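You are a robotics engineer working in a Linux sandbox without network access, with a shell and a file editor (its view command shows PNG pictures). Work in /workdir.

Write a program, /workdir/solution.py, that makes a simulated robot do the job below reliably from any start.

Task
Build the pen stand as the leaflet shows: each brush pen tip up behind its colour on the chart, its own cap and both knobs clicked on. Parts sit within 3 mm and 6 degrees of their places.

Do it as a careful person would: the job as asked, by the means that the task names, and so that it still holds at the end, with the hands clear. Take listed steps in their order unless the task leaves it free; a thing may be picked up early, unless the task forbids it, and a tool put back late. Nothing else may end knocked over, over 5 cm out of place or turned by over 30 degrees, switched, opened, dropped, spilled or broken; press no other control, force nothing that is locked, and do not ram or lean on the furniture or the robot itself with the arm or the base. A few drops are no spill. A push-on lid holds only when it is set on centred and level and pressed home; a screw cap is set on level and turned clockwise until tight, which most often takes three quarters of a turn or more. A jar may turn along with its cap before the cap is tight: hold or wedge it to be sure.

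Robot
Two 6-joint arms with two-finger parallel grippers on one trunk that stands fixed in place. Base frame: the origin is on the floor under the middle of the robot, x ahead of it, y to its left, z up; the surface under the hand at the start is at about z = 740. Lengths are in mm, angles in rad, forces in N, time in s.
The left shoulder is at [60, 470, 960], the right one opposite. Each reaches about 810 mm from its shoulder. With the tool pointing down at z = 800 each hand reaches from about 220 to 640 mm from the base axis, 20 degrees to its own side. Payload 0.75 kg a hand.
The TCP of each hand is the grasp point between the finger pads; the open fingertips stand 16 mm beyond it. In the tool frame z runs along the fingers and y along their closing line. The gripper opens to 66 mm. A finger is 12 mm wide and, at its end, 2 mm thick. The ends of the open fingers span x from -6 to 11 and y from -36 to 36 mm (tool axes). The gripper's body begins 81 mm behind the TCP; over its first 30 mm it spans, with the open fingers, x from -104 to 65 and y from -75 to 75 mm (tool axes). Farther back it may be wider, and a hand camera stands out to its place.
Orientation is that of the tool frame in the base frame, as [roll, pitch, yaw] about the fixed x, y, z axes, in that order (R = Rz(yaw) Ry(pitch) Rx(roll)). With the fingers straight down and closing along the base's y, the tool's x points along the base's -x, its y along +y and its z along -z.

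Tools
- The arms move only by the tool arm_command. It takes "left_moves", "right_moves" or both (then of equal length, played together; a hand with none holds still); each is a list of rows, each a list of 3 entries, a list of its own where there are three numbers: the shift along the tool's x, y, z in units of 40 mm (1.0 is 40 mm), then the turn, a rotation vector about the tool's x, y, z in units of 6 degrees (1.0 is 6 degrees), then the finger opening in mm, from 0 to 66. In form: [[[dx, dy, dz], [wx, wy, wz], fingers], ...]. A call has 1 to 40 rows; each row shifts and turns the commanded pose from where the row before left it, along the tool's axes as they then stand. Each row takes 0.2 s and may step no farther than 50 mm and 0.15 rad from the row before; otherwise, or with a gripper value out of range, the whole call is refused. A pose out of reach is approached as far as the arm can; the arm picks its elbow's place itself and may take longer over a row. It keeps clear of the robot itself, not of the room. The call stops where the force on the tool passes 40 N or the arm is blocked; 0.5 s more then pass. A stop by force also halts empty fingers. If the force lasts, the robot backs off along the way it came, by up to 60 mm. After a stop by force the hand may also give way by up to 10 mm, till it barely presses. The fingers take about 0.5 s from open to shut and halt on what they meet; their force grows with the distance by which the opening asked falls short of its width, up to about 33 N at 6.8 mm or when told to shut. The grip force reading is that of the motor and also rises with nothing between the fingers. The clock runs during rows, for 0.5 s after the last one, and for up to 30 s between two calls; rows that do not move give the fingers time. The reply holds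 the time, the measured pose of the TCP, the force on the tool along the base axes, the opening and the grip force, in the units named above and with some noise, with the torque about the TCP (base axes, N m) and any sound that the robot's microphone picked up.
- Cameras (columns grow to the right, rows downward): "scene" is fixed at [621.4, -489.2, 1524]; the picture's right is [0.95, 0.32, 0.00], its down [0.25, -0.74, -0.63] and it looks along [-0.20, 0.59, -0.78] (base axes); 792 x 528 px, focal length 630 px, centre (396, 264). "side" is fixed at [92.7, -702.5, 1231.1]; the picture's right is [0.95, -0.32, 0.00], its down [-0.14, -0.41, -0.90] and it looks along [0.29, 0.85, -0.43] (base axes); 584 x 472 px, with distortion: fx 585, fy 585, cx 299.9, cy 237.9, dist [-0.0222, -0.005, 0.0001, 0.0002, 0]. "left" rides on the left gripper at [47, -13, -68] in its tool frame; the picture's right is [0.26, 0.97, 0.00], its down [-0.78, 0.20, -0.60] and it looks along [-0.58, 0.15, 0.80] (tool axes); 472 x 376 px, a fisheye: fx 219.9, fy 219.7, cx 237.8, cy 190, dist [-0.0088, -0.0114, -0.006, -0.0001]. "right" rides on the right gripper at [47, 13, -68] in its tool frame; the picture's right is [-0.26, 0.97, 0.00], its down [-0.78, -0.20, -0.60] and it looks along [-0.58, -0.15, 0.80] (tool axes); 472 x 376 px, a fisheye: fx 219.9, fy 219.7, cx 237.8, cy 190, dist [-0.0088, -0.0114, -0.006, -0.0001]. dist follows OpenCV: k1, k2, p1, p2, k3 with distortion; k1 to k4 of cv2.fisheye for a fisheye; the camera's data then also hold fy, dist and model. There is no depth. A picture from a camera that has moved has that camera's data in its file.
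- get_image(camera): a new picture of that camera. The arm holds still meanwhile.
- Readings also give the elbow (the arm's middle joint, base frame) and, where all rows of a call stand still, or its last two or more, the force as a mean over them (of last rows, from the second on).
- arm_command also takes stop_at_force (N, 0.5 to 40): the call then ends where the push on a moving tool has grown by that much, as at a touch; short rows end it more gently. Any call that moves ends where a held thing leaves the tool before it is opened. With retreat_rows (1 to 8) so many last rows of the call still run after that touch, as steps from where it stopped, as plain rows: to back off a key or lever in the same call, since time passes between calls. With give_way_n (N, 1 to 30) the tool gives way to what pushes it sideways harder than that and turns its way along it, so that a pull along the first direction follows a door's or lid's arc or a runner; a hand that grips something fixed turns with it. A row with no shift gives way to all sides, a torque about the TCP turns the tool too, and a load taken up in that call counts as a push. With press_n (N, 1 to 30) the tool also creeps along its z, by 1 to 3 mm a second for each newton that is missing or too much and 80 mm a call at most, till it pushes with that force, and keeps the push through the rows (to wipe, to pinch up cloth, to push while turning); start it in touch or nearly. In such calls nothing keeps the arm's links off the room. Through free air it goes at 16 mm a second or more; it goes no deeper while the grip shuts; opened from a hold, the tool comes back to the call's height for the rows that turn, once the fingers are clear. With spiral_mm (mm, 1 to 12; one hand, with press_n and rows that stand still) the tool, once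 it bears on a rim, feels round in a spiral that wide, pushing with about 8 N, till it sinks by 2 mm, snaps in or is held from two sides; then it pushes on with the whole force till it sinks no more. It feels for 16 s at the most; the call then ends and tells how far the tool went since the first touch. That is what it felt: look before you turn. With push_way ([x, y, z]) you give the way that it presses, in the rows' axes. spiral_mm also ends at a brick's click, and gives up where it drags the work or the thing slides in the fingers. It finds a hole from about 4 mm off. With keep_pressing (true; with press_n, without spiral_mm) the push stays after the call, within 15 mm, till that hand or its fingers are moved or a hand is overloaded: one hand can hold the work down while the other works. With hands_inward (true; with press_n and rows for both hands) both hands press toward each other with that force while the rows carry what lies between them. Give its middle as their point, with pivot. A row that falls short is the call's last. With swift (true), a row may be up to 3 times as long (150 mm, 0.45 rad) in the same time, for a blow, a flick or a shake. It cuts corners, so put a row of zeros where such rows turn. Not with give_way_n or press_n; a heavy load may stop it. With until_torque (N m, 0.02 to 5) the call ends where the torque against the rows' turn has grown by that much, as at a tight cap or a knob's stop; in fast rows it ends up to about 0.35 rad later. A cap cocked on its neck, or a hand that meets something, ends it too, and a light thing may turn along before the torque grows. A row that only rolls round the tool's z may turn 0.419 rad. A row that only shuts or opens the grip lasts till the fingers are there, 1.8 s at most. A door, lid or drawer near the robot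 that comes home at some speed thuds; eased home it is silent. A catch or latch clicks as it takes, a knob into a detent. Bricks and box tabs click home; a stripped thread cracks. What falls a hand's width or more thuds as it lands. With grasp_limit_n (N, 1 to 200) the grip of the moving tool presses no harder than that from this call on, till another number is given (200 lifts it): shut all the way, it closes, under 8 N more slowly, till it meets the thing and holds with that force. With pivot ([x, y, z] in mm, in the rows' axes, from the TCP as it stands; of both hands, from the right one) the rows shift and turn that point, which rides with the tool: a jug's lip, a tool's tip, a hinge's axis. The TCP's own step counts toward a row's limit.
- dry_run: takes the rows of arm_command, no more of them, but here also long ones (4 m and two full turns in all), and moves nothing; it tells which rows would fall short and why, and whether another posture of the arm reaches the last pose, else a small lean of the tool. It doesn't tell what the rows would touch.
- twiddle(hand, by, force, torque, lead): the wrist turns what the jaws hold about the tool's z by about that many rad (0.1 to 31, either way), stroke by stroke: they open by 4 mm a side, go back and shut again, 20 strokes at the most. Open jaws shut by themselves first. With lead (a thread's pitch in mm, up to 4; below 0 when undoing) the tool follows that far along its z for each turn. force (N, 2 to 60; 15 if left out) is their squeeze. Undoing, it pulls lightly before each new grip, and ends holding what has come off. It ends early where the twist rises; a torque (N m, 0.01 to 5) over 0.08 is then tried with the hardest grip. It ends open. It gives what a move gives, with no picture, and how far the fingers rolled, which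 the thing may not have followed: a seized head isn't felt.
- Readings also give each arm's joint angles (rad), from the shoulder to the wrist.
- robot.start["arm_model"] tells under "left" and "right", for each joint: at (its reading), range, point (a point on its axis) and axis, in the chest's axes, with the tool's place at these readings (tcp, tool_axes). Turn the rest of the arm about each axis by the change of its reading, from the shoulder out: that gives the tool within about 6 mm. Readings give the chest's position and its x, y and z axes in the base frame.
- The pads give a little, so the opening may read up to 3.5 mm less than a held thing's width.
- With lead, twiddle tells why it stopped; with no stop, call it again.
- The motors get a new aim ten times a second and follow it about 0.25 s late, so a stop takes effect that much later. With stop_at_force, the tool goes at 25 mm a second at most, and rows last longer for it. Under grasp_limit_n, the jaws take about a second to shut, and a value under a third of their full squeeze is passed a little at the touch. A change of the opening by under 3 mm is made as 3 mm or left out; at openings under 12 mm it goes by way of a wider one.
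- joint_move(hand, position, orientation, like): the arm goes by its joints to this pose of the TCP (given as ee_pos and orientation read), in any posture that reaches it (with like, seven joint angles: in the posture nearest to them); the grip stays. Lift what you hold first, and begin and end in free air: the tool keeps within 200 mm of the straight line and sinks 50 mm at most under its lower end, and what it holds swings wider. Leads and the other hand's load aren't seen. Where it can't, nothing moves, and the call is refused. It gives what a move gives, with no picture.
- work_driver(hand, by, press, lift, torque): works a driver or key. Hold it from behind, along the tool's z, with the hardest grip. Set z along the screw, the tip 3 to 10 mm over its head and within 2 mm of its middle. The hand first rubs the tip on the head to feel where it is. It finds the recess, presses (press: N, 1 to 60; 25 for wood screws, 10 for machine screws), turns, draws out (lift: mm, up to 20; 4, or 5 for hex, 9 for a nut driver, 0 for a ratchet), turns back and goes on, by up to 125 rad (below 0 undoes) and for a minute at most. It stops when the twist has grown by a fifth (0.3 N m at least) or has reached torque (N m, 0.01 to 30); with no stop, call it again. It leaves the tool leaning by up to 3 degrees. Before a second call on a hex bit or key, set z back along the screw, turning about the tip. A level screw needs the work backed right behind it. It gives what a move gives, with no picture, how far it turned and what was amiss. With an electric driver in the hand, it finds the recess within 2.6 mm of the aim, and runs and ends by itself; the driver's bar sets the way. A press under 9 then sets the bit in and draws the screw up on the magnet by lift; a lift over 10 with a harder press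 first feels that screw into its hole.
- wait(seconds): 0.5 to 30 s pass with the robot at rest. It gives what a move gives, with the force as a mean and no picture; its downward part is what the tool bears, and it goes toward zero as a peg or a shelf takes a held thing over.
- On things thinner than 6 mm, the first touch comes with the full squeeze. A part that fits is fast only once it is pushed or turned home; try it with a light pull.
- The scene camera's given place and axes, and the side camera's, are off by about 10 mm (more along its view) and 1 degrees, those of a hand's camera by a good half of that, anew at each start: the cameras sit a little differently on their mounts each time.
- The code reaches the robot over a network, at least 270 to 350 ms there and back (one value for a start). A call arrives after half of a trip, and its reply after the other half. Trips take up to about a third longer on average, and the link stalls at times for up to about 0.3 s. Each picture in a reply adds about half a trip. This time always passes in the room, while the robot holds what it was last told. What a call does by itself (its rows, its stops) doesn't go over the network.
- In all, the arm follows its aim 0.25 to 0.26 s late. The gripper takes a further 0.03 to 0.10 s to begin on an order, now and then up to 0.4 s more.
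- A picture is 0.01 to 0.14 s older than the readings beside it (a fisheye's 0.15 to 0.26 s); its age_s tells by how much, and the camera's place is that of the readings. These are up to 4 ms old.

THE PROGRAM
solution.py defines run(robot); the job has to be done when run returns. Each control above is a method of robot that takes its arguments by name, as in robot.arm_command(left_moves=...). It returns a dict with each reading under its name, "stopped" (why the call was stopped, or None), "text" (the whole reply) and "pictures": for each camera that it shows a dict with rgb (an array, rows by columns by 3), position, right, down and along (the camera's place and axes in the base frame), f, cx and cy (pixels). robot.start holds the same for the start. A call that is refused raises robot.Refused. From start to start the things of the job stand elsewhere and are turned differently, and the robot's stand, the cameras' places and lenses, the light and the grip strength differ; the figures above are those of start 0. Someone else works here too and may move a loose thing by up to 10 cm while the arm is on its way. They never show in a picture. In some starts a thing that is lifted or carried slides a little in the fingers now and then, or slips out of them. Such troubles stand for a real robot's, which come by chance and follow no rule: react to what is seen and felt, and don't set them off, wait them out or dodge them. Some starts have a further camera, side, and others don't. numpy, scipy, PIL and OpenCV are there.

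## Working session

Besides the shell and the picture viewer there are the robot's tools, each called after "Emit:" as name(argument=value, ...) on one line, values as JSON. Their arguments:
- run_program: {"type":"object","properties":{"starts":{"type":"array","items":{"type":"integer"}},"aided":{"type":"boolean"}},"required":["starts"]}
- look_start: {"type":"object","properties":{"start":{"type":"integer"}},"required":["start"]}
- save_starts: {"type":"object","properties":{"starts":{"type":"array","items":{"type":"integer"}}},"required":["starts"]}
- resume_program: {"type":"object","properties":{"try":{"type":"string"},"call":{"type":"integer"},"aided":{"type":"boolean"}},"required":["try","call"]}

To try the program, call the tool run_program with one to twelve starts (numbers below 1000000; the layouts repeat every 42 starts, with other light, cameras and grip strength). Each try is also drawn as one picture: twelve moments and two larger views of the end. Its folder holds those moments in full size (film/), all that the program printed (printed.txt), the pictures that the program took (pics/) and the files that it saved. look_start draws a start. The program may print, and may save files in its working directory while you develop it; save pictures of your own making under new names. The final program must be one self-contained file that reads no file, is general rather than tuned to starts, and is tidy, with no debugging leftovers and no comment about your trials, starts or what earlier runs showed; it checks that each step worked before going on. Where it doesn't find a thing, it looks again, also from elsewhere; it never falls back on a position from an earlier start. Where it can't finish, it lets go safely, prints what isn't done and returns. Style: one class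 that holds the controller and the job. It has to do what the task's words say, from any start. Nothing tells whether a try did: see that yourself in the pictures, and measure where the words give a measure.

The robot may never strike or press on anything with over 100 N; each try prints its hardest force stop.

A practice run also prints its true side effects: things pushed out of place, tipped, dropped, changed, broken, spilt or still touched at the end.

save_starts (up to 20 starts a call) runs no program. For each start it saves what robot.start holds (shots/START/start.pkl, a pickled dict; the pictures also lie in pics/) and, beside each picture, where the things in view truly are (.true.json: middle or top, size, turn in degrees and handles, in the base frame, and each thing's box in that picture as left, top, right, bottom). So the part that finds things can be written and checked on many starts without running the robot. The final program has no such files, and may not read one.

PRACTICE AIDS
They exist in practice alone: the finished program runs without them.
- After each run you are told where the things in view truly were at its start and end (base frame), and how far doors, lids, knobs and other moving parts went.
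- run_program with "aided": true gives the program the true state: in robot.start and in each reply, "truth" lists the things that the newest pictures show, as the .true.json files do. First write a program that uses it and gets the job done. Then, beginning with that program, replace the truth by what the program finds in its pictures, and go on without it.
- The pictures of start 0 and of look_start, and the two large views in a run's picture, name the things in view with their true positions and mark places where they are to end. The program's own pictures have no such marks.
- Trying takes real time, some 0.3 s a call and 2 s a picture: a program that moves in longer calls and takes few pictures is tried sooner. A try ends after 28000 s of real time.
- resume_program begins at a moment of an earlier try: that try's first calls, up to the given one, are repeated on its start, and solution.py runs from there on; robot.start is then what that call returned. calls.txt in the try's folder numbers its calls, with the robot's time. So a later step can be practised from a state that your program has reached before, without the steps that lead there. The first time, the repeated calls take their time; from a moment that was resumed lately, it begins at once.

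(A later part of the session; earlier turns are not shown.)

```bash
cd /workdir && cat src/a_geometry.py src/b_shapes.py
```

```text
"""Builds the pen stand with two arms, guided by the two hand cameras.

Models of the parts are fitted to the edges in the pictures. One Kalman filter
holds the places of all parts along with the errors of the joints and of the
camera mounts, so the robot calibrates itself while it works. Lengths are in mm,
poses are 4 x 4 matrices, and a small motion is a shift followed by a rotation
vector, both in the axes of the thing that moves.
"""
from functools import lru_cache
from itertools import product
from types import SimpleNamespace

import cv2
import numpy as np
from numpy import radians
from numpy.linalg import inv, norm
from scipy.linalg import block_diag
from scipy.spatial import ConvexHull
from scipy.spatial.transform import Rotation

TABLE = 740.0
HANDS = ("left", "right")
OTHER = {"left": "right", "right": "left"}
SIDE = {"left": -1.0, "right": 1.0}
OPEN = 66.0


class Record(SimpleNamespace):
    """A bag of values that equals only itself."""
    __eq__, __ne__, __hash__ = object.__eq__, object.__ne__, object.__hash__


class Trouble(Exception):
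    """A step did not work out."""


class Lost(Trouble):
    """A part is not where it was thought to be."""

    def __init__(self, part):
        super().__init__(f"the {part.name} is not where it should be")
        self.part = part


# ---------------------------------------------------------------- poses

def frame(axes=np.eye(3), origin=(0, 0, 0)):
    pose = np.eye(4)
    pose[:3, :3], pose[:3, 3] = axes, origin
    return pose


def shift(x=0.0, y=0.0, z=0.0):
    return frame(origin=(x, y, z))


def turn(axis, angle):
    i, j = {"x": (1, 2), "y": (2, 0), "z": (0, 1)}[axis]
    pose = np.eye(4)
    pose[i, i] = pose[j, j] = np.cos(angle)
    pose[j, i], pose[i, j] = np.sin(angle), -np.sin(angle)
    return pose


def motion(step):
    return frame(cv2.Rodrigues(np.array(step[3:], float))[0], step[:3])


def between(a, b):
    """The motion that takes pose a to pose b."""
    step = inv(a) @ b
    return np.r_[step[:3, 3], Rotation.from_matrix(step[:3, :3]).as_rotvec()]


def adjoint(pose):
    """Carries a small motion from the axes of a pose to those it is given in."""
    x, y, z = pose[:3, 3]
    out = block_diag(pose[:3, :3], pose[:3, :3])
    out[:3, 3:] = np.array([[0, -z, y], [z, 0, -x], [-y, x, 0]]) @ pose[:3, :3]
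    return out


def apply(pose, points):
    return np.asarray(points) @ pose[:3, :3].T + pose[:3, 3]


def unit(vectors):
    return vectors / (norm(vectors, axis=-1, keepdims=True) + 1e-12)


def spread(mm, degrees):
    """Standard deviations of a pose, one or three for the shift and for the turn."""
    return np.r_[np.ones(3) * mm, np.ones(3) * radians(degrees)]


# ---------------------------------------------------------------- the arms

UPPER_ARM, FOREARM, WRIST_TO_TCP, ELBOW_BEND = 305.9, 300.0, 199.7, 0.197
LOWEST = np.array([-3.0, -1.75, 0.1, -2.9, 0.25, -2.9])
HIGHEST = np.array([3.0, 1.19, 3.0, 2.9, 2.1, 2.9])
REACH = 596.0
STIFFNESS = 1000 * np.array([280, 280, 220, 120, 140, 100])  # N mm per rad


def shoulder(hand):
    return np.array([60.0, -470.0 * SIDE[hand], 960.0])


def links(hand, q):
    """The frames at the six joints, and the tool's pose."""
    side = SIDE[hand]
    steps = (shift(*shoulder(hand)) @ turn("z", side * q[0]),
             turn("y", q[1] + ELBOW_BEND),
             shift(z=UPPER_ARM) @ turn("y", q[2] - ELBOW_BEND),
             shift(z=FOREARM) @ turn("z", side * q[3]),
             turn("y", q[4]), turn("z", side * q[5]), shift(z=WRIST_TO_TCP))
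    frames = [steps[0]]
    for step in steps[1:]:
        frames.append(frames[-1] @ step)
    return frames


def forward(hand, q):
    return links(hand, q)[-1]


def jacobian(hand, q):
    """The tool's small motion for a turn of each joint."""
    *joints, tool = links(hand, q)
    up, across = np.array([0, 0, 0, 0, 0, SIDE[hand]]), np.array([0, 0, 0, 0, 1, 0])
    back = inv(tool)
    return np.array([adjoint(back @ joint) @ axis for joint, axis in
                     zip(joints, (up, across, across, up, across, up))]).T


def inverse(hand, tool, reach=REACH):
    """Joint angles for a pose of the tool, or None if there are none."""
    side = SIDE[hand]
    x, y, z = wrist = tool[:3, 3] - WRIST_TO_TCP * tool[:3, 2] - shoulder(hand)
    span = norm(wrist)
    if not 170 < span < reach:
        return None
    heading, pitch = np.arctan2(y, x), np.arctan2(np.hypot(x, y), z)
    excess = UPPER_ARM ** 2 - FOREARM ** 2
    upper = pitch - np.arccos((span ** 2 + excess) / (2 * UPPER_ARM * span)) - ELBOW_BEND
    lower = pitch + np.arccos((span ** 2 - excess) / (2 * FOREARM * span))
    m = (turn("z", heading) @ turn("y", lower)).T @ tool
    q = np.array([side * heading, upper, lower - upper, side * np.arctan2(m[1, 2], m[0, 2]),
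                  np.arccos(np.clip(m[2, 2], -1, 1)), side * np.arctan2(m[2, 1], -m[2, 0])])
    slack = 0.1 * (reach > REACH)
    return q if (q > LOWEST - slack).all() and (q < HIGHEST + slack).all() else None


def approach(hand, q, tool):
    """Joint angles near q that bring the tool to a pose near its own, as far as they can."""
    weights = 1 / spread(1, 0.5)
    for _ in range(4):
        slopes = jacobian(hand, q) * weights[:, None]
        wanted = between(forward(hand, q), tool) * weights
        step = np.linalg.solve(slopes.T @ slopes + 30 * np.eye(6), slopes.T @ wanted)
        q = q + np.clip(step, -0.1, 0.1)
        q[2] = max(q[2], ELBOW_BEND + 0.15)
    return q


def play(hand, q):
    """Where the joints come to rest from their aim after turning forward, and backward."""
    frames = links(hand, q)
    load = np.hypot(*(np.mean([frames[k][:2, 3] for k in (2, 3, 6)], 0) - shoulder(hand)[:2]))
    sag = radians([0, load / 340 - 0.6, 0, 0, 0.15, 0])
    friction = radians([0.12, load / 690 + 0.22, 0.36, 0.12, 0.15, 0.12])
    return np.array([sag - friction, sag + friction])


def pointing(heading, lean, roll=0.0):
    """The tool leaning from straight down toward a heading, all in degrees."""
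    return (turn("z", radians(heading)) @ turn("y", radians(180 - lean))
            @ turn("z", radians(roll)))


def rest_posture(hand):
    return inverse(hand, shift(340, -330 * SIDE[hand], 1000) @ pointing(0, 10))


def subdivided(hand, a, b, pace):
    """Postures from after a up to b, no farther apart than one row may step."""
    probes = [forward(hand, q) for q in np.linspace(a, b, 5)]
    steps = np.array([between(*pair) for pair in zip(probes, probes[1:])])
    count = max(4 * norm(steps[:, :3], axis=1).max() / pace, abs(b - a).max() / 0.18,
                4 * norm(steps[:, 3:], axis=1).max() / 0.125)
    return np.linspace(a, b, int(count) + 2)[1:]


# ---------------------------------------------------------------- materials

COLOURS = ("red", "orange", "yellow", "green", "blue", "purple", "pink")
PAINT = {"red": (215, 45, 40), "orange": (240, 135, 40), "yellow": (240, 215, 55),
         "green": (60, 165, 65), "blue": (40, 100, 205), "purple": (130, 55, 185),
         "pink": (240, 125, 185)}

# For each material, the mix of red, green and blue that drops across its outline.
TINT = {name: unit(np.array(rgb) - np.mean(rgb)) for name, rgb in PAINT.items()}
TINT.update(cream=np.array([0.5, 0.4, 0.1]), tan=np.array([0.7, 0.0, -0.9]),
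            white=np.array([0.0, 0.3, 0.7]), black=np.array([-1.0, -0.2, 0.5]),
            dark=np.array([-0.5, -0.3, -0.2]))
# Other materials are also told by any change of colour, as shade may darken them.
BY_TINT_ALONE = ("cream", "dark")

# Least and greatest hue in degrees and least and greatest saturation: first as the
# material is, then as it comes out where the picture is overexposed.
HUES = {"red": ((-9, 8, 0.5, 1), (-15, 12, 0.35, 1)),
        "orange": ((19, 36, 0.62, 1), (24, 44, 0.35, 1)),
        "yellow": ((48, 64, 0.5, 1), (53, 72, 0.25, 1)),
        "green": ((105, 145, 0.35, 1), (105, 150, 0.3, 1)),
        "blue": ((205, 232, 0.45, 1), (190, 230, 0.35, 1)),
        "purple": ((255, 288, 0.35, 1), (255, 292, 0.3, 1)),
        "pink": ((308, 340, 0.25, 0.6), (295, 340, 0.14, 0.6)),
        "tan": ((27, 44, 0.33, 0.62), (32, 65, 0.16, 0.55)),
        "brown": ((10, 27, 0.25, 0.62), (15, 30, 0.2, 0.4))}


# ---------------------------------------------------------------- shapes

def oblong(x0, x1, y0, y1, z):
    return np.array([(x0, y0, z), (x1, y0, z), (x1, y1, z), (x0, y1, z)], float)


def ring(radius, z, count=10):
    angles = np.arange(count) * 2 * np.pi / count
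    return np.c_[radius * np.cos(angles), radius * np.sin(angles), np.full(count, z)]


def block(x0, x1, y0, y1, z0, z1):
    return oblong(x0, x1, y0, y1, z0), oblong(x0, x1, y0, y1, z1)


def drum(radius, z0, z1, top_radius=None):
    return ring(1.03 * radius, z0), ring(1.03 * (top_radius or radius), z1)


def solid(*pieces, pitch=7.0):
    """Convex pieces, each between two polygons, as planes and as points on their edges."""
    planes, cloud = [], []
    for low, high in pieces:
        planes.append(np.unique(ConvexHull(np.r_[low, high]).equations.round(4), axis=0))
        for a, b in zip(np.r_[low, low, high],
                        np.r_[high, np.roll(low, 1, 0), np.roll(high, 1, 0)]):
            cloud.append(np.linspace(a, b, int(norm(b - a) / pitch) + 1, endpoint=False))
    return Record(planes=planes, cloud=np.unique(np.vstack(cloud), axis=0))


def gather(posed):
    """Joins (solid, pose) pairs into one solid with its planes in one table."""
    planes, cloud = [], []
    for body, pose in posed:
        back = inv(pose)
        planes += [piece @ back for piece in body.planes]
        cloud.append(apply(pose, body.cloud))
    return Record(planes=planes, cloud=np.vstack(cloud), table=np.vstack(planes),
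                  starts=np.cumsum([0] + [len(piece) for piece in planes[:-1]]))


def distance(points, body):
    """How far each point at least lies from a gathered solid; below 0 inside."""
    heights = np.float32(body.table) @ np.float32(np.c_[points, np.ones(len(points))].T)
    ends = np.r_[body.starts[1:], len(heights)]
    return np.min([heights[a:b].max(0) for a, b in zip(body.starts, ends)], 0)


def hidden(eye, points, body):
    """Which points a gathered solid hides from the eye."""
    rays = points - eye
    rays *= 1 - 2.5 / norm(rays, axis=1, keepdims=True)
    height = (body.table @ np.r_[eye, 1])[:, None]
    slope = body.table[:, :3] @ rays.T + 1e-9
    crossing = -height / slope
    enter = np.maximum.reduceat(np.where(slope < 0, crossing, 0), body.starts)
    leave = np.minimum.reduceat(np.where(slope > 0, crossing, 1), body.starts)
    return (np.maximum(enter, 0) < np.minimum(leave, 1)).any(0)


def line(a, b, outward, material, pitch=2.5):
    """Samples of an edge: points, tangents, the way out of the material, the material."""
    a, b = np.array(a, float), np.array(b, float)
    count = int(np.clip(norm(b - a) / pitch, 1, 36))
    points = a + (b - a) * (np.arange(count)[:, None] + 0.5) / count
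    return points, np.tile(unit(b - a), (count, 1)), np.tile(outward, (count, 1)), material


def hole(x, y, z, radius):
    inward = -ring(1, 0, 16)
    return (x, y, z) - radius * inward, np.cross((0, 0, 1), inward), inward, "cream"


def turned_edges(profile, eye):
    """What shows of a turned part: its outline and the borders of its colours."""
    faces = [(np.array(a[:2], float), np.array(b[:2], float), a[2])
             for a, b in zip(profile, profile[1:])]
    around, up = ring(1, 0, 36), np.array([0.0, 0, 1])
    ways = [unit(b - a) for a, b, _ in faces]
    seen = [way[1] * (around @ eye - a[0]) - way[0] * (eye[2] - a[1]) > 0
            for way, (a, _, _) in zip(ways, faces)]
    edges = []
    for k, (a, b, material) in enumerate(faces):
        dr, dz = ways[k]
        cosine = (a[0] + dr * (eye[2] - a[1]) / max(dz, 1e-6)) / np.hypot(*eye[:2])
        if abs(cosine) < 1 and norm(b - a) > 3 and material:
            for angle in np.arctan2(eye[1], eye[0]) + np.arccos(cosine) * np.array([-1, 1]):
                out = np.array([np.cos(angle), np.sin(angle), 0])
                edges.append(line(a[0] * out + a[1] * up, b[0] * out + b[1] * up,
                                  dz * out - dr * up, material, 2.0))
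        for step, (radius, z) in ((-1, a), (1, b)):
            if radius > 3 and material:
                j = k + step
                convex = step * (dr * ways[j][1] - dz * ways[j][0]) > 0
                border = material in COLOURS and faces[j][2] != material
                out = around[seen[k] & np.where(seen[j], border, convex and bool(faces[j][2]))]
                edges.append((radius * out + z * up, np.cross(up, out),
                              step * (dr * out + dz * up), material))
    return edges


def turned(profile, *pieces, **more):
    """A round part. Its profile lists (radius, height, material up to the next entry)."""
    return Record(edges=lambda eye: turned_edges(profile, eye), solid=solid(*pieces),
                  round=True, **more)


def plate(length, width, low, high, material, marks, **more):
    """A flat part, seen by the outline of its top and by the marks on that."""
    corners = oblong(-length / 2, length / 2, -width / 2, width / 2, high)

    def edges(eye):
        found = list(marks)
        for a, b in zip(corners, np.roll(corners, -1, 0)):
            way = unit(b - a)
            out = np.cross(way, (0, 0, 1))
            found.append(line(a + 5 * way, b - 5 * way, out,
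                              "cream" if out @ (eye - a) > 0 else material, 5.0))
        return found if eye[2] > high + 10 else []

    body = solid(block(-length / 2, length / 2, -width / 2, width / 2, low, high))
    return Record(edges=edges, solid=body, round=False, **more)


def chart_edges(eye):
    y = 1.5 * np.sign(eye[1])
    found = [line((-109, -y, 40), (109, -y, 40), (0, -y, 1), "cream", 5.0)]
    found += [line((x, y, 15), (x, y, 38), (x, 0, 0), "cream") for x in (-112, 112)]
    for x, colour in zip(PEN_X, COLOURS if y < 0 else ()):
        for s in (-1, 1):
            found += [line((x - 9, y, 26 + 9 * s), (x + 9, y, 26 + 9 * s), (0, 0, s), colour, 4),
                      line((x + 12 * s, y, 20), (x + 12 * s, y, 32), (s, 0, 0), colour, 4)]
    return found


def spots(material, weight, points):
    """Points that tell a part by showing a material (weight above 0) or not showing it."""
    return material, weight, np.array(points, float)


def grips(width, places, leans, depths=(4, 10)):
    """Poses of the tool on a part: at places (x, z, cost), leaning from its upright."""
    return [Record(pose=shift(x, 0, z) @ pointing(0, lean, roll) @ shift(-2.5, 0, -depth),
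                   width=width, slack=0, cost=cost + 0.05 * depth + (lean / 75) ** 2 + roll / 400)
            for (x, z, cost), lean, roll, depth in product(places, leans, (0, 180), depths)]


def nudges(height):
    """Poses of the tool with the lowest corner of its shut fingertips on top of a part."""
    return [Record(pose=shift(z=height) @ pointing(0, lean, roll) @ shift(-corner, 0, -15),
                   width=0, slack=0, cost=(lean / 50) ** 2 + roll / 400)
            for lean in range(10, 80, 10) for roll, corner in ((0, 7), (180, 0))]


def laid_down(middle, radius, yaws):
    return [turn("z", radians(yaw)) @ shift(-middle, 0, radius) @ LYING for yaw in yaws]


def column(z0, z1, count=4):
    return np.linspace((0, 0, z0), (0, 0, z1), count)


def sleeve(radius, z0, z1):
    return np.vstack([ring(radius, z, 4) for z in np.linspace(z0, z1, 3)])


# The foot's frame lies in the middle of its top: x along the holes, the slot toward -y.
PEN_X = 32.0 * np.arange(-3, 4)
PILLAR_X = (-130.0, 130.0)
ROW_Y, SLOT_Y = 8.0, -26.0
HOLE_DEPTH, PEG_LENGTH, DECK_Z, DECK_THICKNESS, CAP_Z = 14.0, 12.0, 40.0, 8.0, 96.0
LYING = turn("y", np.pi / 2)

FOOT = plate(
    294, 76, -24, 0, "cream",
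    [hole(x, ROW_Y, 0, 7.5) for x in PEN_X] + [hole(x, ROW_Y, 0, 5) for x in PILLAR_X]
    + [line((-110, SLOT_Y + 1.8 * s, 0), (110, SLOT_Y + 1.8 * s, 0), (0, -s, 0), "cream", 8)
       for s in (-1, 1)],
    spots=[spots("cream", 1, [(x, y, 0) for x in 32 * np.arange(-3.5, 4) for y in (-12, 8, 30)]
                 + [(x, y, 0) for x in (-141, 141) for y in (-28, -10, 28)]),
           spots("cream", -0.5, [(x, ROW_Y, 0) for x in (*PEN_X, *PILLAR_X)]),
           spots("cream", -0.5, [(x, y, 0) for x in (-154, 154) for y in (-25, 0, 25)]
                 + [(x, y, 0) for x in PEN_X for y in (-45, 45)])],
    rests=[shift(z=24)], rack=None)
DECK = plate(
    290, 32, 0, 8, "tan",
    [hole(x, 0, 8, 7.6) for x in PEN_X] + [hole(x, 0, 8, 4.4) for x in PILLAR_X],
    spots=[spots("tan", 1, [(x, y, 8) for x in (*32 * np.arange(-3.5, 4), -140, 140)
                            for y in (-10, 0, 10)]),
           spots("tan", -0.5, [(x, y, 8) for x in PEN_X for y in (-26, 26)]),
           spots("tan", -0.5, [(x, 0, 8) for x in (*PEN_X, -154, 154, -160, 160)])],
    rests=[shift(z=12), shift()], stopovers=[], entry=19.5, rims=[19.5], snap=0,
    hangs=[shift(z=19.5)] + [shift(z=10) @ turn("y", tilt) for tilt in (-0.075, 0.075)],
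    rack=solid(block(-82, -68, -25, 25, -12, 0), block(68, 82, -25, 25, -12, 0),
               block(-68, 68, -8, 8, -12, 0)),
    grips=grips(32, [(x, 4, (x / 70) ** 2) for x in (0, -25, 25, -50, 50, -102, 102)],
                range(-54, 55, 9), (4, 9)))
CHART = Record(
    edges=chart_edges, solid=solid(block(-112, 112, -1.5, 1.5, 0, 40)), round=False,
    spots=[spots(colour, 1 / 7, [(x + dx, -1.5, 26) for dx in (-6, 0, 6)])
           for x, colour in zip(PEN_X, COLOURS)],
    rests=[shift(z=5)], stopovers=[], entry=6, rims=[6], snap=0,
    hangs=[shift(z=7) @ turn("y", tilt) for tilt in (-0.063, 0.063)],
    rack=solid(block(-119, 119, -17, 17, -5, 11)),
    grips=grips(3, [(x, z, (100 - abs(x)) / 15 + (z - 27) / 10)
                    for x in (-100, 100, -80, 80, -55, 55, -28, 28, 0) for z in (27, 31, 35)],
                range(-48, 49, 8), (9,)))
PILLAR = turned(
    [(0, 0, "tan"), (4.6, 0, "tan"), (4.6, 12, "tan"), (9, 12, "tan"), (9, 52, "tan"),
     (4, 52, "tan"), (4, 69.5, None), (2.5, 71.5, None), (0, 71.5, None)],
    drum(4.6, 0, 12), drum(9, 12, 52), drum(4, 52, 71.5),
    spots=[spots("tan", 1, column(14, 62, 5)), spots("tan", -1, sleeve(19, 16, 60))],
    rests=[shift(), shift(z=9) @ LYING], entry=12, rims=[12], snap=0, rack=None,
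    hangs=[shift(z=12)],
    grips=grips(18, [(0, 36, 0), (0, 45, 0.4)], (0, 15, 27, 38, 48, 56, 64, 76, 90))
    + grips(8, [(0, 63, 12)], (38, 48, 56, 64, 72)))
KNOB = turned(
    [(0, 0, "black"), (9.5, 0, "black"), (9.5, 13, "black"), (8.4, 16, "black"),
     (5.5, 18, "black"), (0, 18, None)], drum(9.5, 0, 18),
    spots=[spots("black", 1, np.r_[ring(5, 6, 4), ring(4, 12, 4)]),
           spots("black", -1, ring(18, 9, 8)), spots("brown", 0.4, ring(19, 0, 8))],
    rests=[shift(z=16), shift(), shift(z=9.5) @ LYING], entry=12, rims=[11], snap=3,
    stopovers=[shift()], hangs=[shift(z=11)], rack=None, nudges=nudges(18),
    grips=grips(19, [(0, 9, 0)], (0, 15, 25, 35, 43, 50), (7, 10)))
PEN = {colour: turned(
    [(0, 0, colour), (6, 0, colour), (7, 1, colour), (7, 13, "white"), (7, 85, colour),
     (7, 112, "white"), (5.8, 112, "white"), (5.8, 119, "white"), (2.5, 128, colour),
     (0.5, 137, colour), (0, 137, None)], drum(7, 0, 112), drum(5.8, 112, 137, 1.5),
    spots=[spots(colour, 0.6, column(89, 108)), spots(colour, 0.4, column(4, 9, 2)),
           spots(colour, -0.6, column(25, 73)), spots(colour, -0.4, sleeve(15, 90, 108))],
    rests=[shift(z=18.5) @ LYING, shift(z=7) @ LYING], entry=62, rims=[62, 14], snap=0,
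    stopovers=laid_down(68, 7, (-50, 0, 50)), hangs=[shift(z=14)],
    rack=solid(block(12.5, 18.5, -22, 22, 10, 106), block(0, 18.5, -22, 22, 10, 27),
               block(0, 18.5, -22, 22, 88, 107)),
    grips=grips(14, [(0, 36, 0.3), (0, 56, 0), (0, 75, 0.2), (0, 81, 0.2), (0, 100, 0)],
                (20, 33, 45, 53, 60, 68, 78, 90, 105, 120), (7, 11))) for colour in COLOURS}
CAP = {colour: turned(
    [(0, 0, colour), (8.5, 0, colour), (7.9, 36, colour), (0, 36, None)], drum(8.5, 0, 36, 7.9),
    spots=[spots(colour, 1, column(5, 31)), spots(colour, -0.6, sleeve(17, 6, 30)),
           spots(colour, -0.4, [(0, 0, -12), (0, 0, 48)])],
    rests=[shift(z=10), shift(), shift(z=18.5) @ LYING, shift(z=8.5) @ LYING], entry=25,
    rims=[8], snap=5, rack=None, nudges=nudges(36), hangs=[shift(z=8)],
    stopovers=[shift()] + laid_down(18, 8.3, (0, 180)),
    grips=grips(17, [(0, 24, 0), (0, 30, 0.2)], (0, 15, 27, 38, 48, 56, 64, 76, 90), (6, 10))
    + grips(17, [(0, 5, 2), (0, 11, 1), (0, 17, 0.5)], (64, 76, 90), (5, 10))
    + grips(17, [(0, 12, 0)], (130, 155), (6,)))
    for colour in COLOURS}
CAP_REVERSED = shift(z=36) @ turn("x", np.pi)
PEG = solid(block(-20, 20, -21, 21, 0, 10), drum(5.5, 10, 23))
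STAND = solid(block(-300, 182, -700, 700, 600, 843), block(-60, 140, 390, 550, 843, 1010),
              block(-60, 140, -550, -390, 843, 1010), pitch=25)
KNOB_RACK = solid(block(-27, 87, -57, 57, -16, 0))
# The chart goes in with either lower corner first, short of the slot's end. It is let go
# with that corner halfway in, and leaning off the deck, which leaves room for a finger.
CHART_ENTRIES = [shift(end * 108.5, 0, HOLE_DEPTH) @ turn("x", radians(3)) @ shift(z=-6)
                 @ turn("y", end * radians(slope)) @ shift(-end * 112)
                 for end, slope in product((-1, 1), (2.5, 10, 18))]


@lru_cache(maxsize=None)
def gripper(opening, whole=True, fingers=True):
    """The solid of a hand in its tool frame, with or without its body and its fingers."""
    sections = [oblong(-1.5, 8.5, 0, 2, 15), oblong(-18, 17.6, 4, 21.7, -30),
                oblong(-30, 28, 7, 34, -62)]
    pieces = []
    for side in (-1, 1):
        cuts = [(section + (0, opening / 2, 0)) * (1, side, 1) for section in sections]
        pieces += zip(cuts, cuts[1:])
    reach = opening / 2 + 34
    body = (block(-30, 27, -reach, reach, -80, -62), block(-37, 32, -75, 75, -110, -79),
            block(-110, -37, -28, 28, -140, -92), block(32, 63, -28, 28, -105, -70),
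            block(-40, 35, -38, 38, -225, -110))
    return solid(*pieces * fingers, *body * whole, pitch=10.0 if whole else 4.0)


def finger_edges(opening):
    """The sharp edges of a hand's own fingers, as its camera sees them."""
    found = []
    for side in (-1, 1):
        def at(x, y, z):
            return x, side * (opening / 2 + y), z
        found += [line(at(8.7, 2.3, 14), at(16.5, 19.5, -25), (0, side, 0), "dark", 1.5),
                  line(at(-1.8, -0.07, 13.6), at(-21.3, 5.47, -40), (0, -side, 0), "dark", 2),
                  line(at(-0.5, -0.15, 14.65), at(7.5, -0.06, 14.87), (0, -side, 0), "dark", 1)]
    return found


def clearance(body, pose, scene):
    """The gap between a gathered solid at a pose and a gathered scene with the table."""
    cloud = apply(pose, body.cloud)
    low, high = cloud.min(0) - 30, cloud.max(0) + 30
    near = scene.cloud[((scene.cloud > low) & (scene.cloud < high)).all(1)]
    gap = min(cloud[:, 2].min() - TABLE, distance(cloud, scene).min())
    return min(gap, distance(apply(inv(pose), near), body).min(initial=30))


def resting_error(shape, pose, mm, degrees, unevenness=0.4):
    """How far a part that rests on something may be off a pose, in its own axes."""
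    if abs(pose[2, 2]) > 0.8:
        return spread((mm, mm, unevenness),
                      (unevenness, unevenness, 0 if shape.round else degrees / 2))
    return spread((unevenness, 1.5 * mm, mm), (1.5 * degrees, unevenness, 0))
```

```bash
cd /workdir && cat src/c_pictures.py src/d_filter.py
```

```text
# ---------------------------------------------------------------- pictures

def project(view, points):
    """Pixels of points given in the axes of a fisheye camera."""
    lens = view.lens
    x, y, z = np.moveaxis(points, -1, 0)
    radius = np.hypot(x, y) + 1e-9
    angle = np.minimum(np.arctan2(radius, z), 1.35)
    scale, square = 0.0, angle * angle
    for k in (*lens["dist"][::-1], 1):
        scale = scale * square + float(k)
    scale *= angle / radius
    return np.stack([lens["cx"] + lens["f"] * x * scale,
                     lens["cy"] + lens["fy"] * y * scale], -1)


def framed(view, pixels):
    """Which pixels lie well within the picture and its circle."""
    height, width = view.rgb.shape[:2]
    u, v = pixels[..., 0], pixels[..., 1]
    return ((u > 4) & (u < width - 5) & (v > 4) & (v < height - 5)
            & (np.hypot(u - view.lens["cx"], v - view.lens["cy"]) < 225))


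def sample(image, pixels, how=cv2.INTER_LINEAR):
    pixels = np.float32(pixels)
    return cv2.remap(image, pixels[..., 0], pixels[..., 1], how)


def imaged(view, edges, pose):
    """Edge samples in the picture: pixels, outward normals, and how pixels follow a motion."""
    pixels = project(view, apply(pose, edges.points))
    slopes = np.stack([project(view, apply(pose, edges.points + step)) - pixels
                       for step in 0.01 * np.eye(3)], -1) / 0.01
    along = unit(np.einsum("nij,nj->ni", slopes, edges.tangents))
    normals = along[:, ::-1] * (1, -1)
    normals *= np.sign(np.einsum("ni,nij,nj->n", normals, slopes, edges.outward))[:, None]
    return pixels, normals, np.concatenate([slopes, np.cross(edges.points[:, None], slopes)], 2)


def edge_offsets(view, pixels, normals, materials, reach):
    """How far out each edge truly lies, and how strong it is there."""
    steps = np.arange(-reach - 1, reach + 1.1, 0.5)
    across = pixels[:, None] + normals[:, None] * steps[:, None]
    along = (normals[:, ::-1] * (1, -1))[:, None]
    colours = sum(sample(view.rgb, across + d * along, cv2.INTER_CUBIC) for d in (-0.8, 0, 0.8))
    change = (colours[:, :-2] - colours[:, 2:]) / 3
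    drop = np.einsum("nsc,nc->ns", change, [TINT[material] for material in materials])
    either = ~np.isin(materials, BY_TINT_ALONE)
    drop[either] = np.maximum(drop, 0.3 * norm(change, axis=2))[either]
    before, here, after = drop[:, :-2], drop[:, 1:-1], drop[:, 2:]
    steps = steps[2:-2]
    peaks = here * ((here >= before) & (here >= after))
    best = np.arange(len(pixels)), np.argmax(peaks * np.exp(-(steps / reach) ** 2), 1)
    bend = np.minimum(before[best] - 2 * here[best] + after[best], -1e-6)
    between_steps = np.clip((before[best] - after[best]) / (2 * bend), -1, 1)
    return steps[best[1]] + 0.5 * between_steps, peaks[best]


@lru_cache(maxsize=18)
def slope_map(view, material, blur):
    """The way in which a material's tint drops at each pixel, about 1 long at an edge."""
    level = cv2.GaussianBlur(view.rgb @ np.float32(TINT[material]), (0, 0), blur)
    slope = -np.dstack([cv2.Sobel(level, -1, 1, 0), cv2.Sobel(level, -1, 0, 1)]) / 8
    return slope / (norm(slope, axis=2, keepdims=True) + 12 / blur)


RANDOM = np.random.default_rng(0)


def rough_fit(view, edges, pose, cov):
    """The likely motion that lays the edges on the picture, by ever narrower random search."""
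    pixels, normals, slopes = imaged(view, edges, pose)
    root = np.linalg.cholesky(cov)
    _, sizes, ways = np.linalg.svd((slopes @ root).reshape(-1, 6), full_matrices=False)
    sizes /= np.sqrt(len(pixels))
    if sizes[0] < 1.2:
        return np.zeros(6)
    root = root @ ways.T
    chosen = np.linspace(0, len(pixels) - 1, min(len(pixels), 110)).astype(int)
    count = int(np.clip(150 * np.prod(np.maximum(sizes / 1.5, 1)), 400, 15000))
    guesses = 1.3 * RANDOM.standard_normal((count, 6))
    for blur, scatter in ((2.5, 2.5), (2.5, 1.5), (1.2, 0.8), (1.2, 0.0)):
        steps = guesses @ root.T
        turns = Rotation.from_rotvec(steps[:, 3:]).as_matrix()
        moved = edges.points[chosen] @ turns.transpose(0, 2, 1) + steps[:, None, :3]
        at = project(view, np.float32(apply(pose, moved)))
        score = -0.006 * (guesses ** 2).sum(1)
        for material in set(edges.materials[chosen]):
            mine = edges.materials[chosen] == material
            found, shade = ((sample(slope_map(view, tint, blur), at[:, mine])
                             * normals[chosen[mine]]).sum(2) for tint in (material, "dark"))
            if material not in BY_TINT_ALONE:
                found = np.maximum(found, 0.6 * abs(shade))
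            score += found.sum(1) / len(chosen)
        best = guesses[np.argsort(-score)[:12]]
        noise = np.minimum(0.5, scatter / sizes) * RANDOM.standard_normal((40, 12, 6))
        guesses = np.r_[best, (best + noise).reshape(-1, 6)]
    return root @ best[0]


# Besides its motion, the fit of a thing allows for flaws of the picture, in pixels:
# a slip either way, bloom and, as sheen eats into its colours, the size of a round part.
FLAWS = np.diag(1 / np.array([0.15, 0.15, 0.35, 0.3]) ** 2)
EDGE_NOISE = 0.5


def design_matrix(edges, pixels, normals, slopes):
    """How the edges' offsets follow the motion and the flaws."""
    spokes = pixels - pixels.mean(0)
    growth = edges.round * (normals * spokes).sum(1) / norm(spokes, axis=1).mean()
    return np.c_[np.einsum("ni,nij->nj", normals, slopes), normals, np.ones(len(normals)), growth]


def information(design, weights):
    """What edges of these weights tell about the motion alone."""
    data = design.T @ (design * weights[:, None]) / EDGE_NOISE ** 2
    return data[:6, :6] - data[:6, 6:] @ inv(data[6:, 6:] + FLAWS) @ data[6:, :6]


def fine_fit(view, edges, pose, cov, step, trust=1.0):
    """Refines a motion. Also gives its information matrix and the share of edges found."""
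    prior = block_diag(inv(cov), FLAWS) * EDGE_NOISE ** 2 / trust
    for reach in (4, 3, 2, 2):
        pixels, normals, slopes = imaged(view, edges, pose @ motion(step))
        offsets, strength = edge_offsets(view, pixels, normals, edges.materials, reach)
        design, change = design_matrix(edges, pixels, normals, slopes), np.zeros(10)
        for scale in (reach / 2, reach / 3, reach / 4):
            weights = (np.clip((strength - 3) / 10, 0, 1)
                       / (1 + ((offsets - design @ change) / scale) ** 2))
            change = np.linalg.solve(design.T @ (design * weights[:, None]) + prior,
                                     design.T @ (weights * offsets) - prior[:, :6] @ step)
        step = step + change[:6]
    change[6:] = np.clip(change[6:], -0.8, 0.8)
    found = (strength > 4) & (abs(offsets - design @ change) < 0.9)
    sides = sample(view.rgb, pixels[:, None] + normals[:, None] * np.array([[-2], [2]]))
    burnt = ~found & (sides[..., :2].min((1, 2)) > 235)
    share = np.average(found, weights=edges.worth * (1 - 0.9 * burnt))
    return step, information(design, trust * weights), share


def within(values, low, high, fringe):
    """1 from low to high, fading to 0 over a fringe."""
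    return np.clip(1 + np.minimum(values - low, high - values) / fringe, 0, 1)


@lru_cache(maxsize=130)
def likeness(view, material):
    """How much each pixel looks like a material, from 0 to 255."""
    red, green, blue = rgb = np.moveaxis(view.rgb / view.cast, 2, 0)
    value = rgb.max(0)
    saturation = (value - rgb.min(0)) / (value + 15)
    if material == "cream":
        like = np.minimum((red + green) / 2 / np.percentile(value, 95), 1)
    elif material == "black":
        like = within(value / view.brightness, 0, 0.55, 0.25) * within(saturation, 0, 0.15, 0.1)
    else:
        hue = np.degrees(np.arctan2(0.866 * (green - blue), red - (green + blue) / 2))
        plain, burnt = (within((hue - low + 90) % 360 - 90, 0, high - low, 7)
                        * within(saturation, palest, fullest, 0.1)
                        for low, high, palest, fullest in HUES[material])
        pale = within((view.rgb / view.white).max(2), 0.95, 9, 0.25)
        like = np.maximum(0.8 * pale * burnt, plain)
    return np.uint8(255 * like)


def evidence(views, material, points):
    """How much the views show a material at each of a table of points, from 0 to 1."""
    total, count = np.zeros((2, *points.shape[:2]), np.float32)
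    for view in views:
        back = np.float32(inv(view.pose))
        pixels = project(view, apply(back, np.float32(points)))
        free = sample(view.free, pixels)
        total += sample(likeness(view, material), pixels) * free
        count += free
    return total / (255 * (count + 0.3))


def resemblance(shape, pose, views):
    """How well the colours in the views agree with a shape at a pose."""
    return sum(weight * evidence(views, material, apply(pose, points)[None]).mean()
               for material, weight, points in shape.spots)


def hollowness(view, face):
    """The logarithm of how much brighter the rim of a cap's end shows than its middle."""
    middle, rim = (sample(view.rgb, project(view, apply(face, ring(radius, 0, 24)))[None]).max(2)
                   for radius in (2.5, 6.3))
    return np.log((np.median(rim) + 10) / (middle.mean() + 10))


# The part of the table that is searched.
CELL = 3.0
GRID = np.stack(np.meshgrid(np.arange(180, 820, CELL), np.arange(-560, 520, CELL), TABLE,
                            indexing="ij"), -1)[:, :, 0]


def candidates(shape, views, near, roam):
    """Resting poses in which a shape agrees with the colours in the views, best first."""
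    levels, found = {}, []
    unlikely = (norm(GRID[..., :2] - near, axis=2) / roam) ** 2
    rows, columns = unlikely.shape
    for rest in shape.rests:
        upright = shape.round and rest[2, 2] > 0.9
        best, yaws = np.zeros((2, rows, columns), np.float32)
        for yaw in radians(np.arange(0, 1 if upright else 360, 10 if shape.round else 3)):
            score = np.zeros_like(best)
            for material, weight, points in shape.spots:
                for x, y, z in apply(turn("z", yaw) @ rest, points):
                    height = 6 * max(round(z / 6), 0)
                    if (material, height) not in levels:
                        level = evidence(views, material, GRID + (0, 0, height))
                        levels[material, height] = np.pad(level, 60)
                    i, j = 60 + round(x / CELL), 60 + round(y / CELL)
                    level = levels[material, height][i:i + rows, j:j + columns]
                    score += weight / len(points) * level
            yaws[score > best], best = yaw, np.maximum(score, best)
        peaks = np.argwhere((best == cv2.dilate(best, np.ones((7, 7)))) & (best > 0.08))
        best = best + 0.1 * (rest is shape.rests[0]) - unlikely
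        found += [(best[i, j], shift(*GRID[i, j]) @ turn("z", yaws[i, j]) @ rest)
                  for i, j in peaks]
    return sorted(found, key=lambda pair: -pair[0])


# ---------------------------------------------------------------- the robot and its job

JOINT_ERROR = radians([1.2, 0.6, 0.6, 3.0, 2.0, 3.0])
MOUNT_ERROR = spread((4.5, 4.5, 8), 0.6)
WOBBLE = spread(0.5, 0.15)
MODEL_ERROR = spread(0.06, 0.05)

SURE = 0.95  # the quality of a find that needs no further search


class PenStand:
    """The controller of both arms, and the job."""

    def __init__(self, robot):
        self.robot = robot
        self.cov = np.zeros((0, 0))
        self.nodes = []
        self.arms = {hand: self.new_arm(hand) for hand in HANDS}
        self.foot = self.new_node("foot", FOOT)
        self.pillars = [self.new_node("pillar", PILLAR) for _ in PILLAR_X]
        self.deck = self.new_node("deck", DECK)
        self.knobs = [self.new_node("knob", KNOB) for _ in PILLAR_X]
        self.chart = self.new_node("chart", CHART)
        self.pens = [self.new_node(colour + " pen", PEN[colour]) for colour in COLOURS]
        self.caps = [self.new_node(colour + " cap", CAP[colour]) for colour in COLOURS]
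        self.parts, self.done = [node for node in self.nodes if node.shape], [self.foot]
        unexplored = solid(block(150, 900, -900, 900, 0, 75), pitch=300)
        self.furniture = [(STAND, np.eye(4)), (unexplored, shift(z=TABLE))]
        self.lenses = {hand: robot.start["pictures"][hand] for hand in HANDS}
        self.reading, self.clicked, self.shunned = robot.start, False, []
        self.adopt(robot.start)

    # ------------------------------------------------------------ what is where

    def new_node(self, name, shape=None, parent=None, local=None, error=np.zeros(6)):
        """Adds six states to the filter: the pose of a thing in its parent's frame."""
        node = Record(name=name, shape=shape, parent=parent, local=local, misses=[],
                      at=slice(len(self.cov), len(self.cov) + 6))
        self.cov = block_diag(self.cov, np.diag(error ** 2))
        self.nodes.append(node)
        return node

    def new_arm(self, hand):
        start, picture = self.robot.start, self.robot.start["pictures"][hand]
        axes = np.array([picture[way] for way in ("right", "down", "along")]).T
        camera = frame(Rotation.from_matrix(axes).as_matrix(), picture["position"])
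        q = self.read_joints(start, hand)
        mount = inv(forward(hand, q)) @ camera
        joints = self.new_node("joints", error=JOINT_ERROR)
        tool = self.new_node("tool", None, hand, np.eye(4), WOBBLE)
        return Record(
            q=q, width=OPEN, opening=OPEN, offsets=np.zeros(6), joints=joints,
            tool=tool, camera=self.new_node("camera", None, tool, mount, MOUNT_ERROR),
            aim=q - play(hand, q).mean(0), more_play=np.zeros((2, 6)), holds=None, grip=None,
            adrift=False)

    @staticmethod
    def read_joints(reading, hand):
        """The six joint angles, steadied by the finer reading of the tool's pose."""
        axes = Rotation.from_euler("xyz", reading[hand + "_orientation"]).as_matrix()
        read = frame(axes, reading[hand + "_ee_pos"])
        q = np.delete(reading[hand + "_joint angles"], 2)
        slopes, stiffness = jacobian(hand, q), np.diag(1 / spread(0.1, 0.03) ** 2)
        return q + np.linalg.solve(slopes.T @ stiffness @ slopes + np.eye(6) / 0.001 ** 2,
                                   slopes.T @ stiffness @ between(forward(hand, q), read))

    def adopt(self, reading):
        for hand, arm in self.arms.items():
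            arm.width = reading[hand + "_gripper_width"]
            self.suppose(hand, self.read_joints(reading, hand))

    def suppose(self, hand, q):
        """Takes an arm to stand at these readings. Its wobble fades as it moves."""
        arm = self.arms[hand]
        moved, arm.q = abs(q - arm.q).max(), q
        if moved > 0.0015:
            kept, at = 0.9 * np.exp(-moved / 0.6), arm.tool.at
            arm.tool.local = motion(kept * between(np.eye(4), arm.tool.local))
            self.cov[at] *= kept
            self.cov[:, at] *= kept
            self.loosen(arm.tool, np.sqrt(1 - kept ** 2) * WOBBLE)

    def pose(self, node):
        if node.parent is None:
            return node.local
        if node.parent in HANDS:
            arm = self.arms[node.parent]
            return forward(node.parent, arm.q + arm.offsets) @ node.local
        return self.pose(node.parent) @ node.local

    def middle(self, part):
        return apply(self.pose(part), part.shape.solid.cloud.mean(0))

    def sensitivity(self, node):
        """How a node's pose follows the states of the filter."""
        rows = np.zeros((6, len(self.cov)))
        if node.parent in HANDS:
            arm = self.arms[node.parent]
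            rows[:, arm.joints.at] = jacobian(node.parent, arm.q + arm.offsets)
        elif node.parent:
            rows = adjoint(inv(node.local)) @ self.sensitivity(node.parent)
        rows[:, node.at] += np.eye(6)
        return rows

    def relation(self, base, node):
        """A node's pose in another's frame, and how that follows the states."""
        pose = inv(self.pose(base)) @ self.pose(node)
        return pose, self.sensitivity(node) - adjoint(inv(pose)) @ self.sensitivity(base)

    def loosen(self, node, error):
        self.cov[node.at, node.at] += np.diag(error ** 2)

    def assume(self, node, parent, local, error):
        """Forgets what was known of a node and starts from a new guess."""
        node.parent, node.local = parent, local
        self.cov[node.at] = self.cov[:, node.at] = 0
        self.loosen(node, error)

    def correct(self, change):
        for arm in self.arms.values():
            arm.offsets = arm.offsets + change[arm.joints.at]
        for node in self.nodes:
            if node.local is not None:
                node.local = node.local @ motion(change[node.at])

    def narrow(self, rows, told):
        """Lessens the uncertainty by the information that a picture told about a pose."""
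        shared = rows @ self.cov
        cov = shared @ rows.T + np.diag(MODEL_ERROR ** 2)
        self.cov = self.cov - shared.T @ np.linalg.solve(np.eye(6) + told @ cov, told) @ shared
        self.cov = (self.cov + self.cov.T) / 2

    def belief(self):
        return (self.cov.copy(), [(node.parent, node.local) for node in self.nodes],
                [(arm.offsets, arm.q) for arm in self.arms.values()])

    def believe(self, belief):
        self.cov = belief[0].copy()
        for node, (parent, local) in zip(self.nodes, belief[1]):
            node.parent, node.local = parent, local
        for arm, (offsets, q) in zip(self.arms.values(), belief[2]):
            arm.offsets, arm.q = offsets, q

    def solids(self, but=(), seen_by=None):
        """The hands and all known parts as (solid, pose) pairs."""
        things = [(arm.tool, gripper(round(arm.width + 1.4 * bool(arm.holds)), hand != seen_by))
                  for hand, arm in self.arms.items()]
        things += [(part, part.shape.solid) for part in self.parts if part.local is not None]
        return [(body, self.pose(node)) for node, body in things if node not in but]

    # ------------------------------------------------------------ seeing

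    def take_view(self, hand):
        picture = self.robot.get_image(camera=hand)["pictures"][hand]
        return self.new_view(hand, picture, self.reading)

    def new_view(self, hand, picture, reading):
        rgb = cv2.GaussianBlur(np.float32(picture["rgb"]), (0, 0), 0.6)
        return Record(hand=hand, rgb=rgb, lens=picture, reading=reading)

    def prepare(self, view):
        """Readies a view for a search: where hands do not block it, and the table's colour."""
        self.adopt(view.reading)
        view.pose = self.pose(self.arms[view.hand].camera)
        height, width = view.rgb.shape[:2]
        pixels = np.dstack(np.meshgrid(np.arange(0, width, 4), np.arange(0, height, 4))) + 1.5
        flat = (pixels - (view.lens["cx"], view.lens["cy"])) / view.lens["f"]
        angle = norm(flat, axis=2, keepdims=True)
        rays = np.dstack([unit(flat) * np.sin(angle), np.cos(angle)]).reshape(-1, 3)
        hands = gather(self.solids(self.parts, view.hand))
        blocked = hidden(view.pose[:3, 3], apply(view.pose, 400 * rays), hands)
        free = np.float32(framed(view, pixels) & ~blocked.reshape(angle.shape[:2]))
        free = cv2.erode(free, np.ones((3, 3)))
        downward = (rays @ view.pose[2, :3] < -0.7).reshape(free.shape)
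        table = np.median(view.rgb[1::4, 1::4][(free > 0) & downward], axis=0)
        view.brightness, view.cast = table.mean(), table / table.mean()
        view.white = np.maximum(np.percentile(view.rgb, 99.5, axis=(0, 1)), 215)
        view.free = cv2.resize(free, (width, height))
        self.adopt(self.reading)
        return view

    def outline(self, view, node, pose):
        """The edges of a node, at a pose in the camera's frame, that the picture can show."""
        eye = inv(pose)[:3, 3]
        arm = self.arms[view.hand]
        groups = node.shape.edges(eye) if node.shape else finger_edges(arm.width)
        if not groups:
            return None
        points, tangents, outward = (np.vstack([g[k] for g in groups]) for k in range(3))
        materials = np.concatenate([[g[3]] * len(g[0]) for g in groups])
        aside = np.cross(tangents, points - eye)
        keep = framed(view, project(view, apply(pose, points)))
        keep &= norm(aside, axis=1) > 0.15 * norm(points - eye, axis=1)
        aside = unit(aside) * np.sign((aside * outward).sum(1, keepdims=True))
        aside *= 2.2 * norm(points - eye, axis=1, keepdims=True) / view.lens["f"]
        is_round = bool(node.shape and node.shape.round)
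        if is_round:
            keep &= ~hidden(eye, points + aside, gather([(node.shape.solid, np.eye(4))]))
        others, world = gather(self.solids([node], view.hand)), self.pose(arm.camera) @ pose
        for side in (aside, -aside):
            keep[keep] &= ~hidden(apply(world, eye), apply(world, (points + side)[keep]), others)
        if keep.sum() < 10:
            return None
        return Record(points=points[keep], tangents=tangents[keep], outward=outward[keep],
                      materials=materials[keep], worth=1 - 0.8 * (materials[keep] == "white"),
                      round=is_round)

    def match(self, view, node, enough=0.55):
        """Fits a node to a picture and, if it fits, learns from that.

        Gives the share of its edges that were found, or None if it is out of sight.
        """
        camera, before = self.arms[view.hand].camera, self.belief()
        # A part in the camera's own hand shows the same errors in every picture.
        trust = 0.25 if node is self.arms[view.hand].holds else 1.0
        for last in (False, True):
            pose, rows = self.relation(camera, node)
            cov = rows @ self.cov @ rows.T + np.diag(MODEL_ERROR ** 2)
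            edges, fits = self.outline(view, node, pose), []
            guesses = [rough_fit(view, edges, pose, cov) if edges and not last else np.zeros(6)]
            if node in (self.foot, self.deck) and cov[0, 0] > 4 ** 2 and not last:
                # A row of holes also fits when it is one hole off.
                guesses += [guesses[0] + (pitch, 0, 0, 0, 0, 0) for pitch in (-32, 32)]
            for step in guesses:
                if step.any():
                    edges = self.outline(view, node, pose @ motion(step))
                if edges:
                    fits.append(fine_fit(view, edges, pose, cov, step, trust))
            if not fits:
                self.believe(before)
                return None
            step, told, share = max(fits, key=lambda fit: fit[2])
            pull = np.linalg.solve(cov, step)
            if share < enough or step @ pull > 40:
                self.believe(before)
                return min(share, enough - 0.01)
            self.correct(self.cov @ rows.T @ pull)
            if (abs(step) < spread(3, 1.5)).all():
                break
        self.narrow(rows, told)
        return share
```

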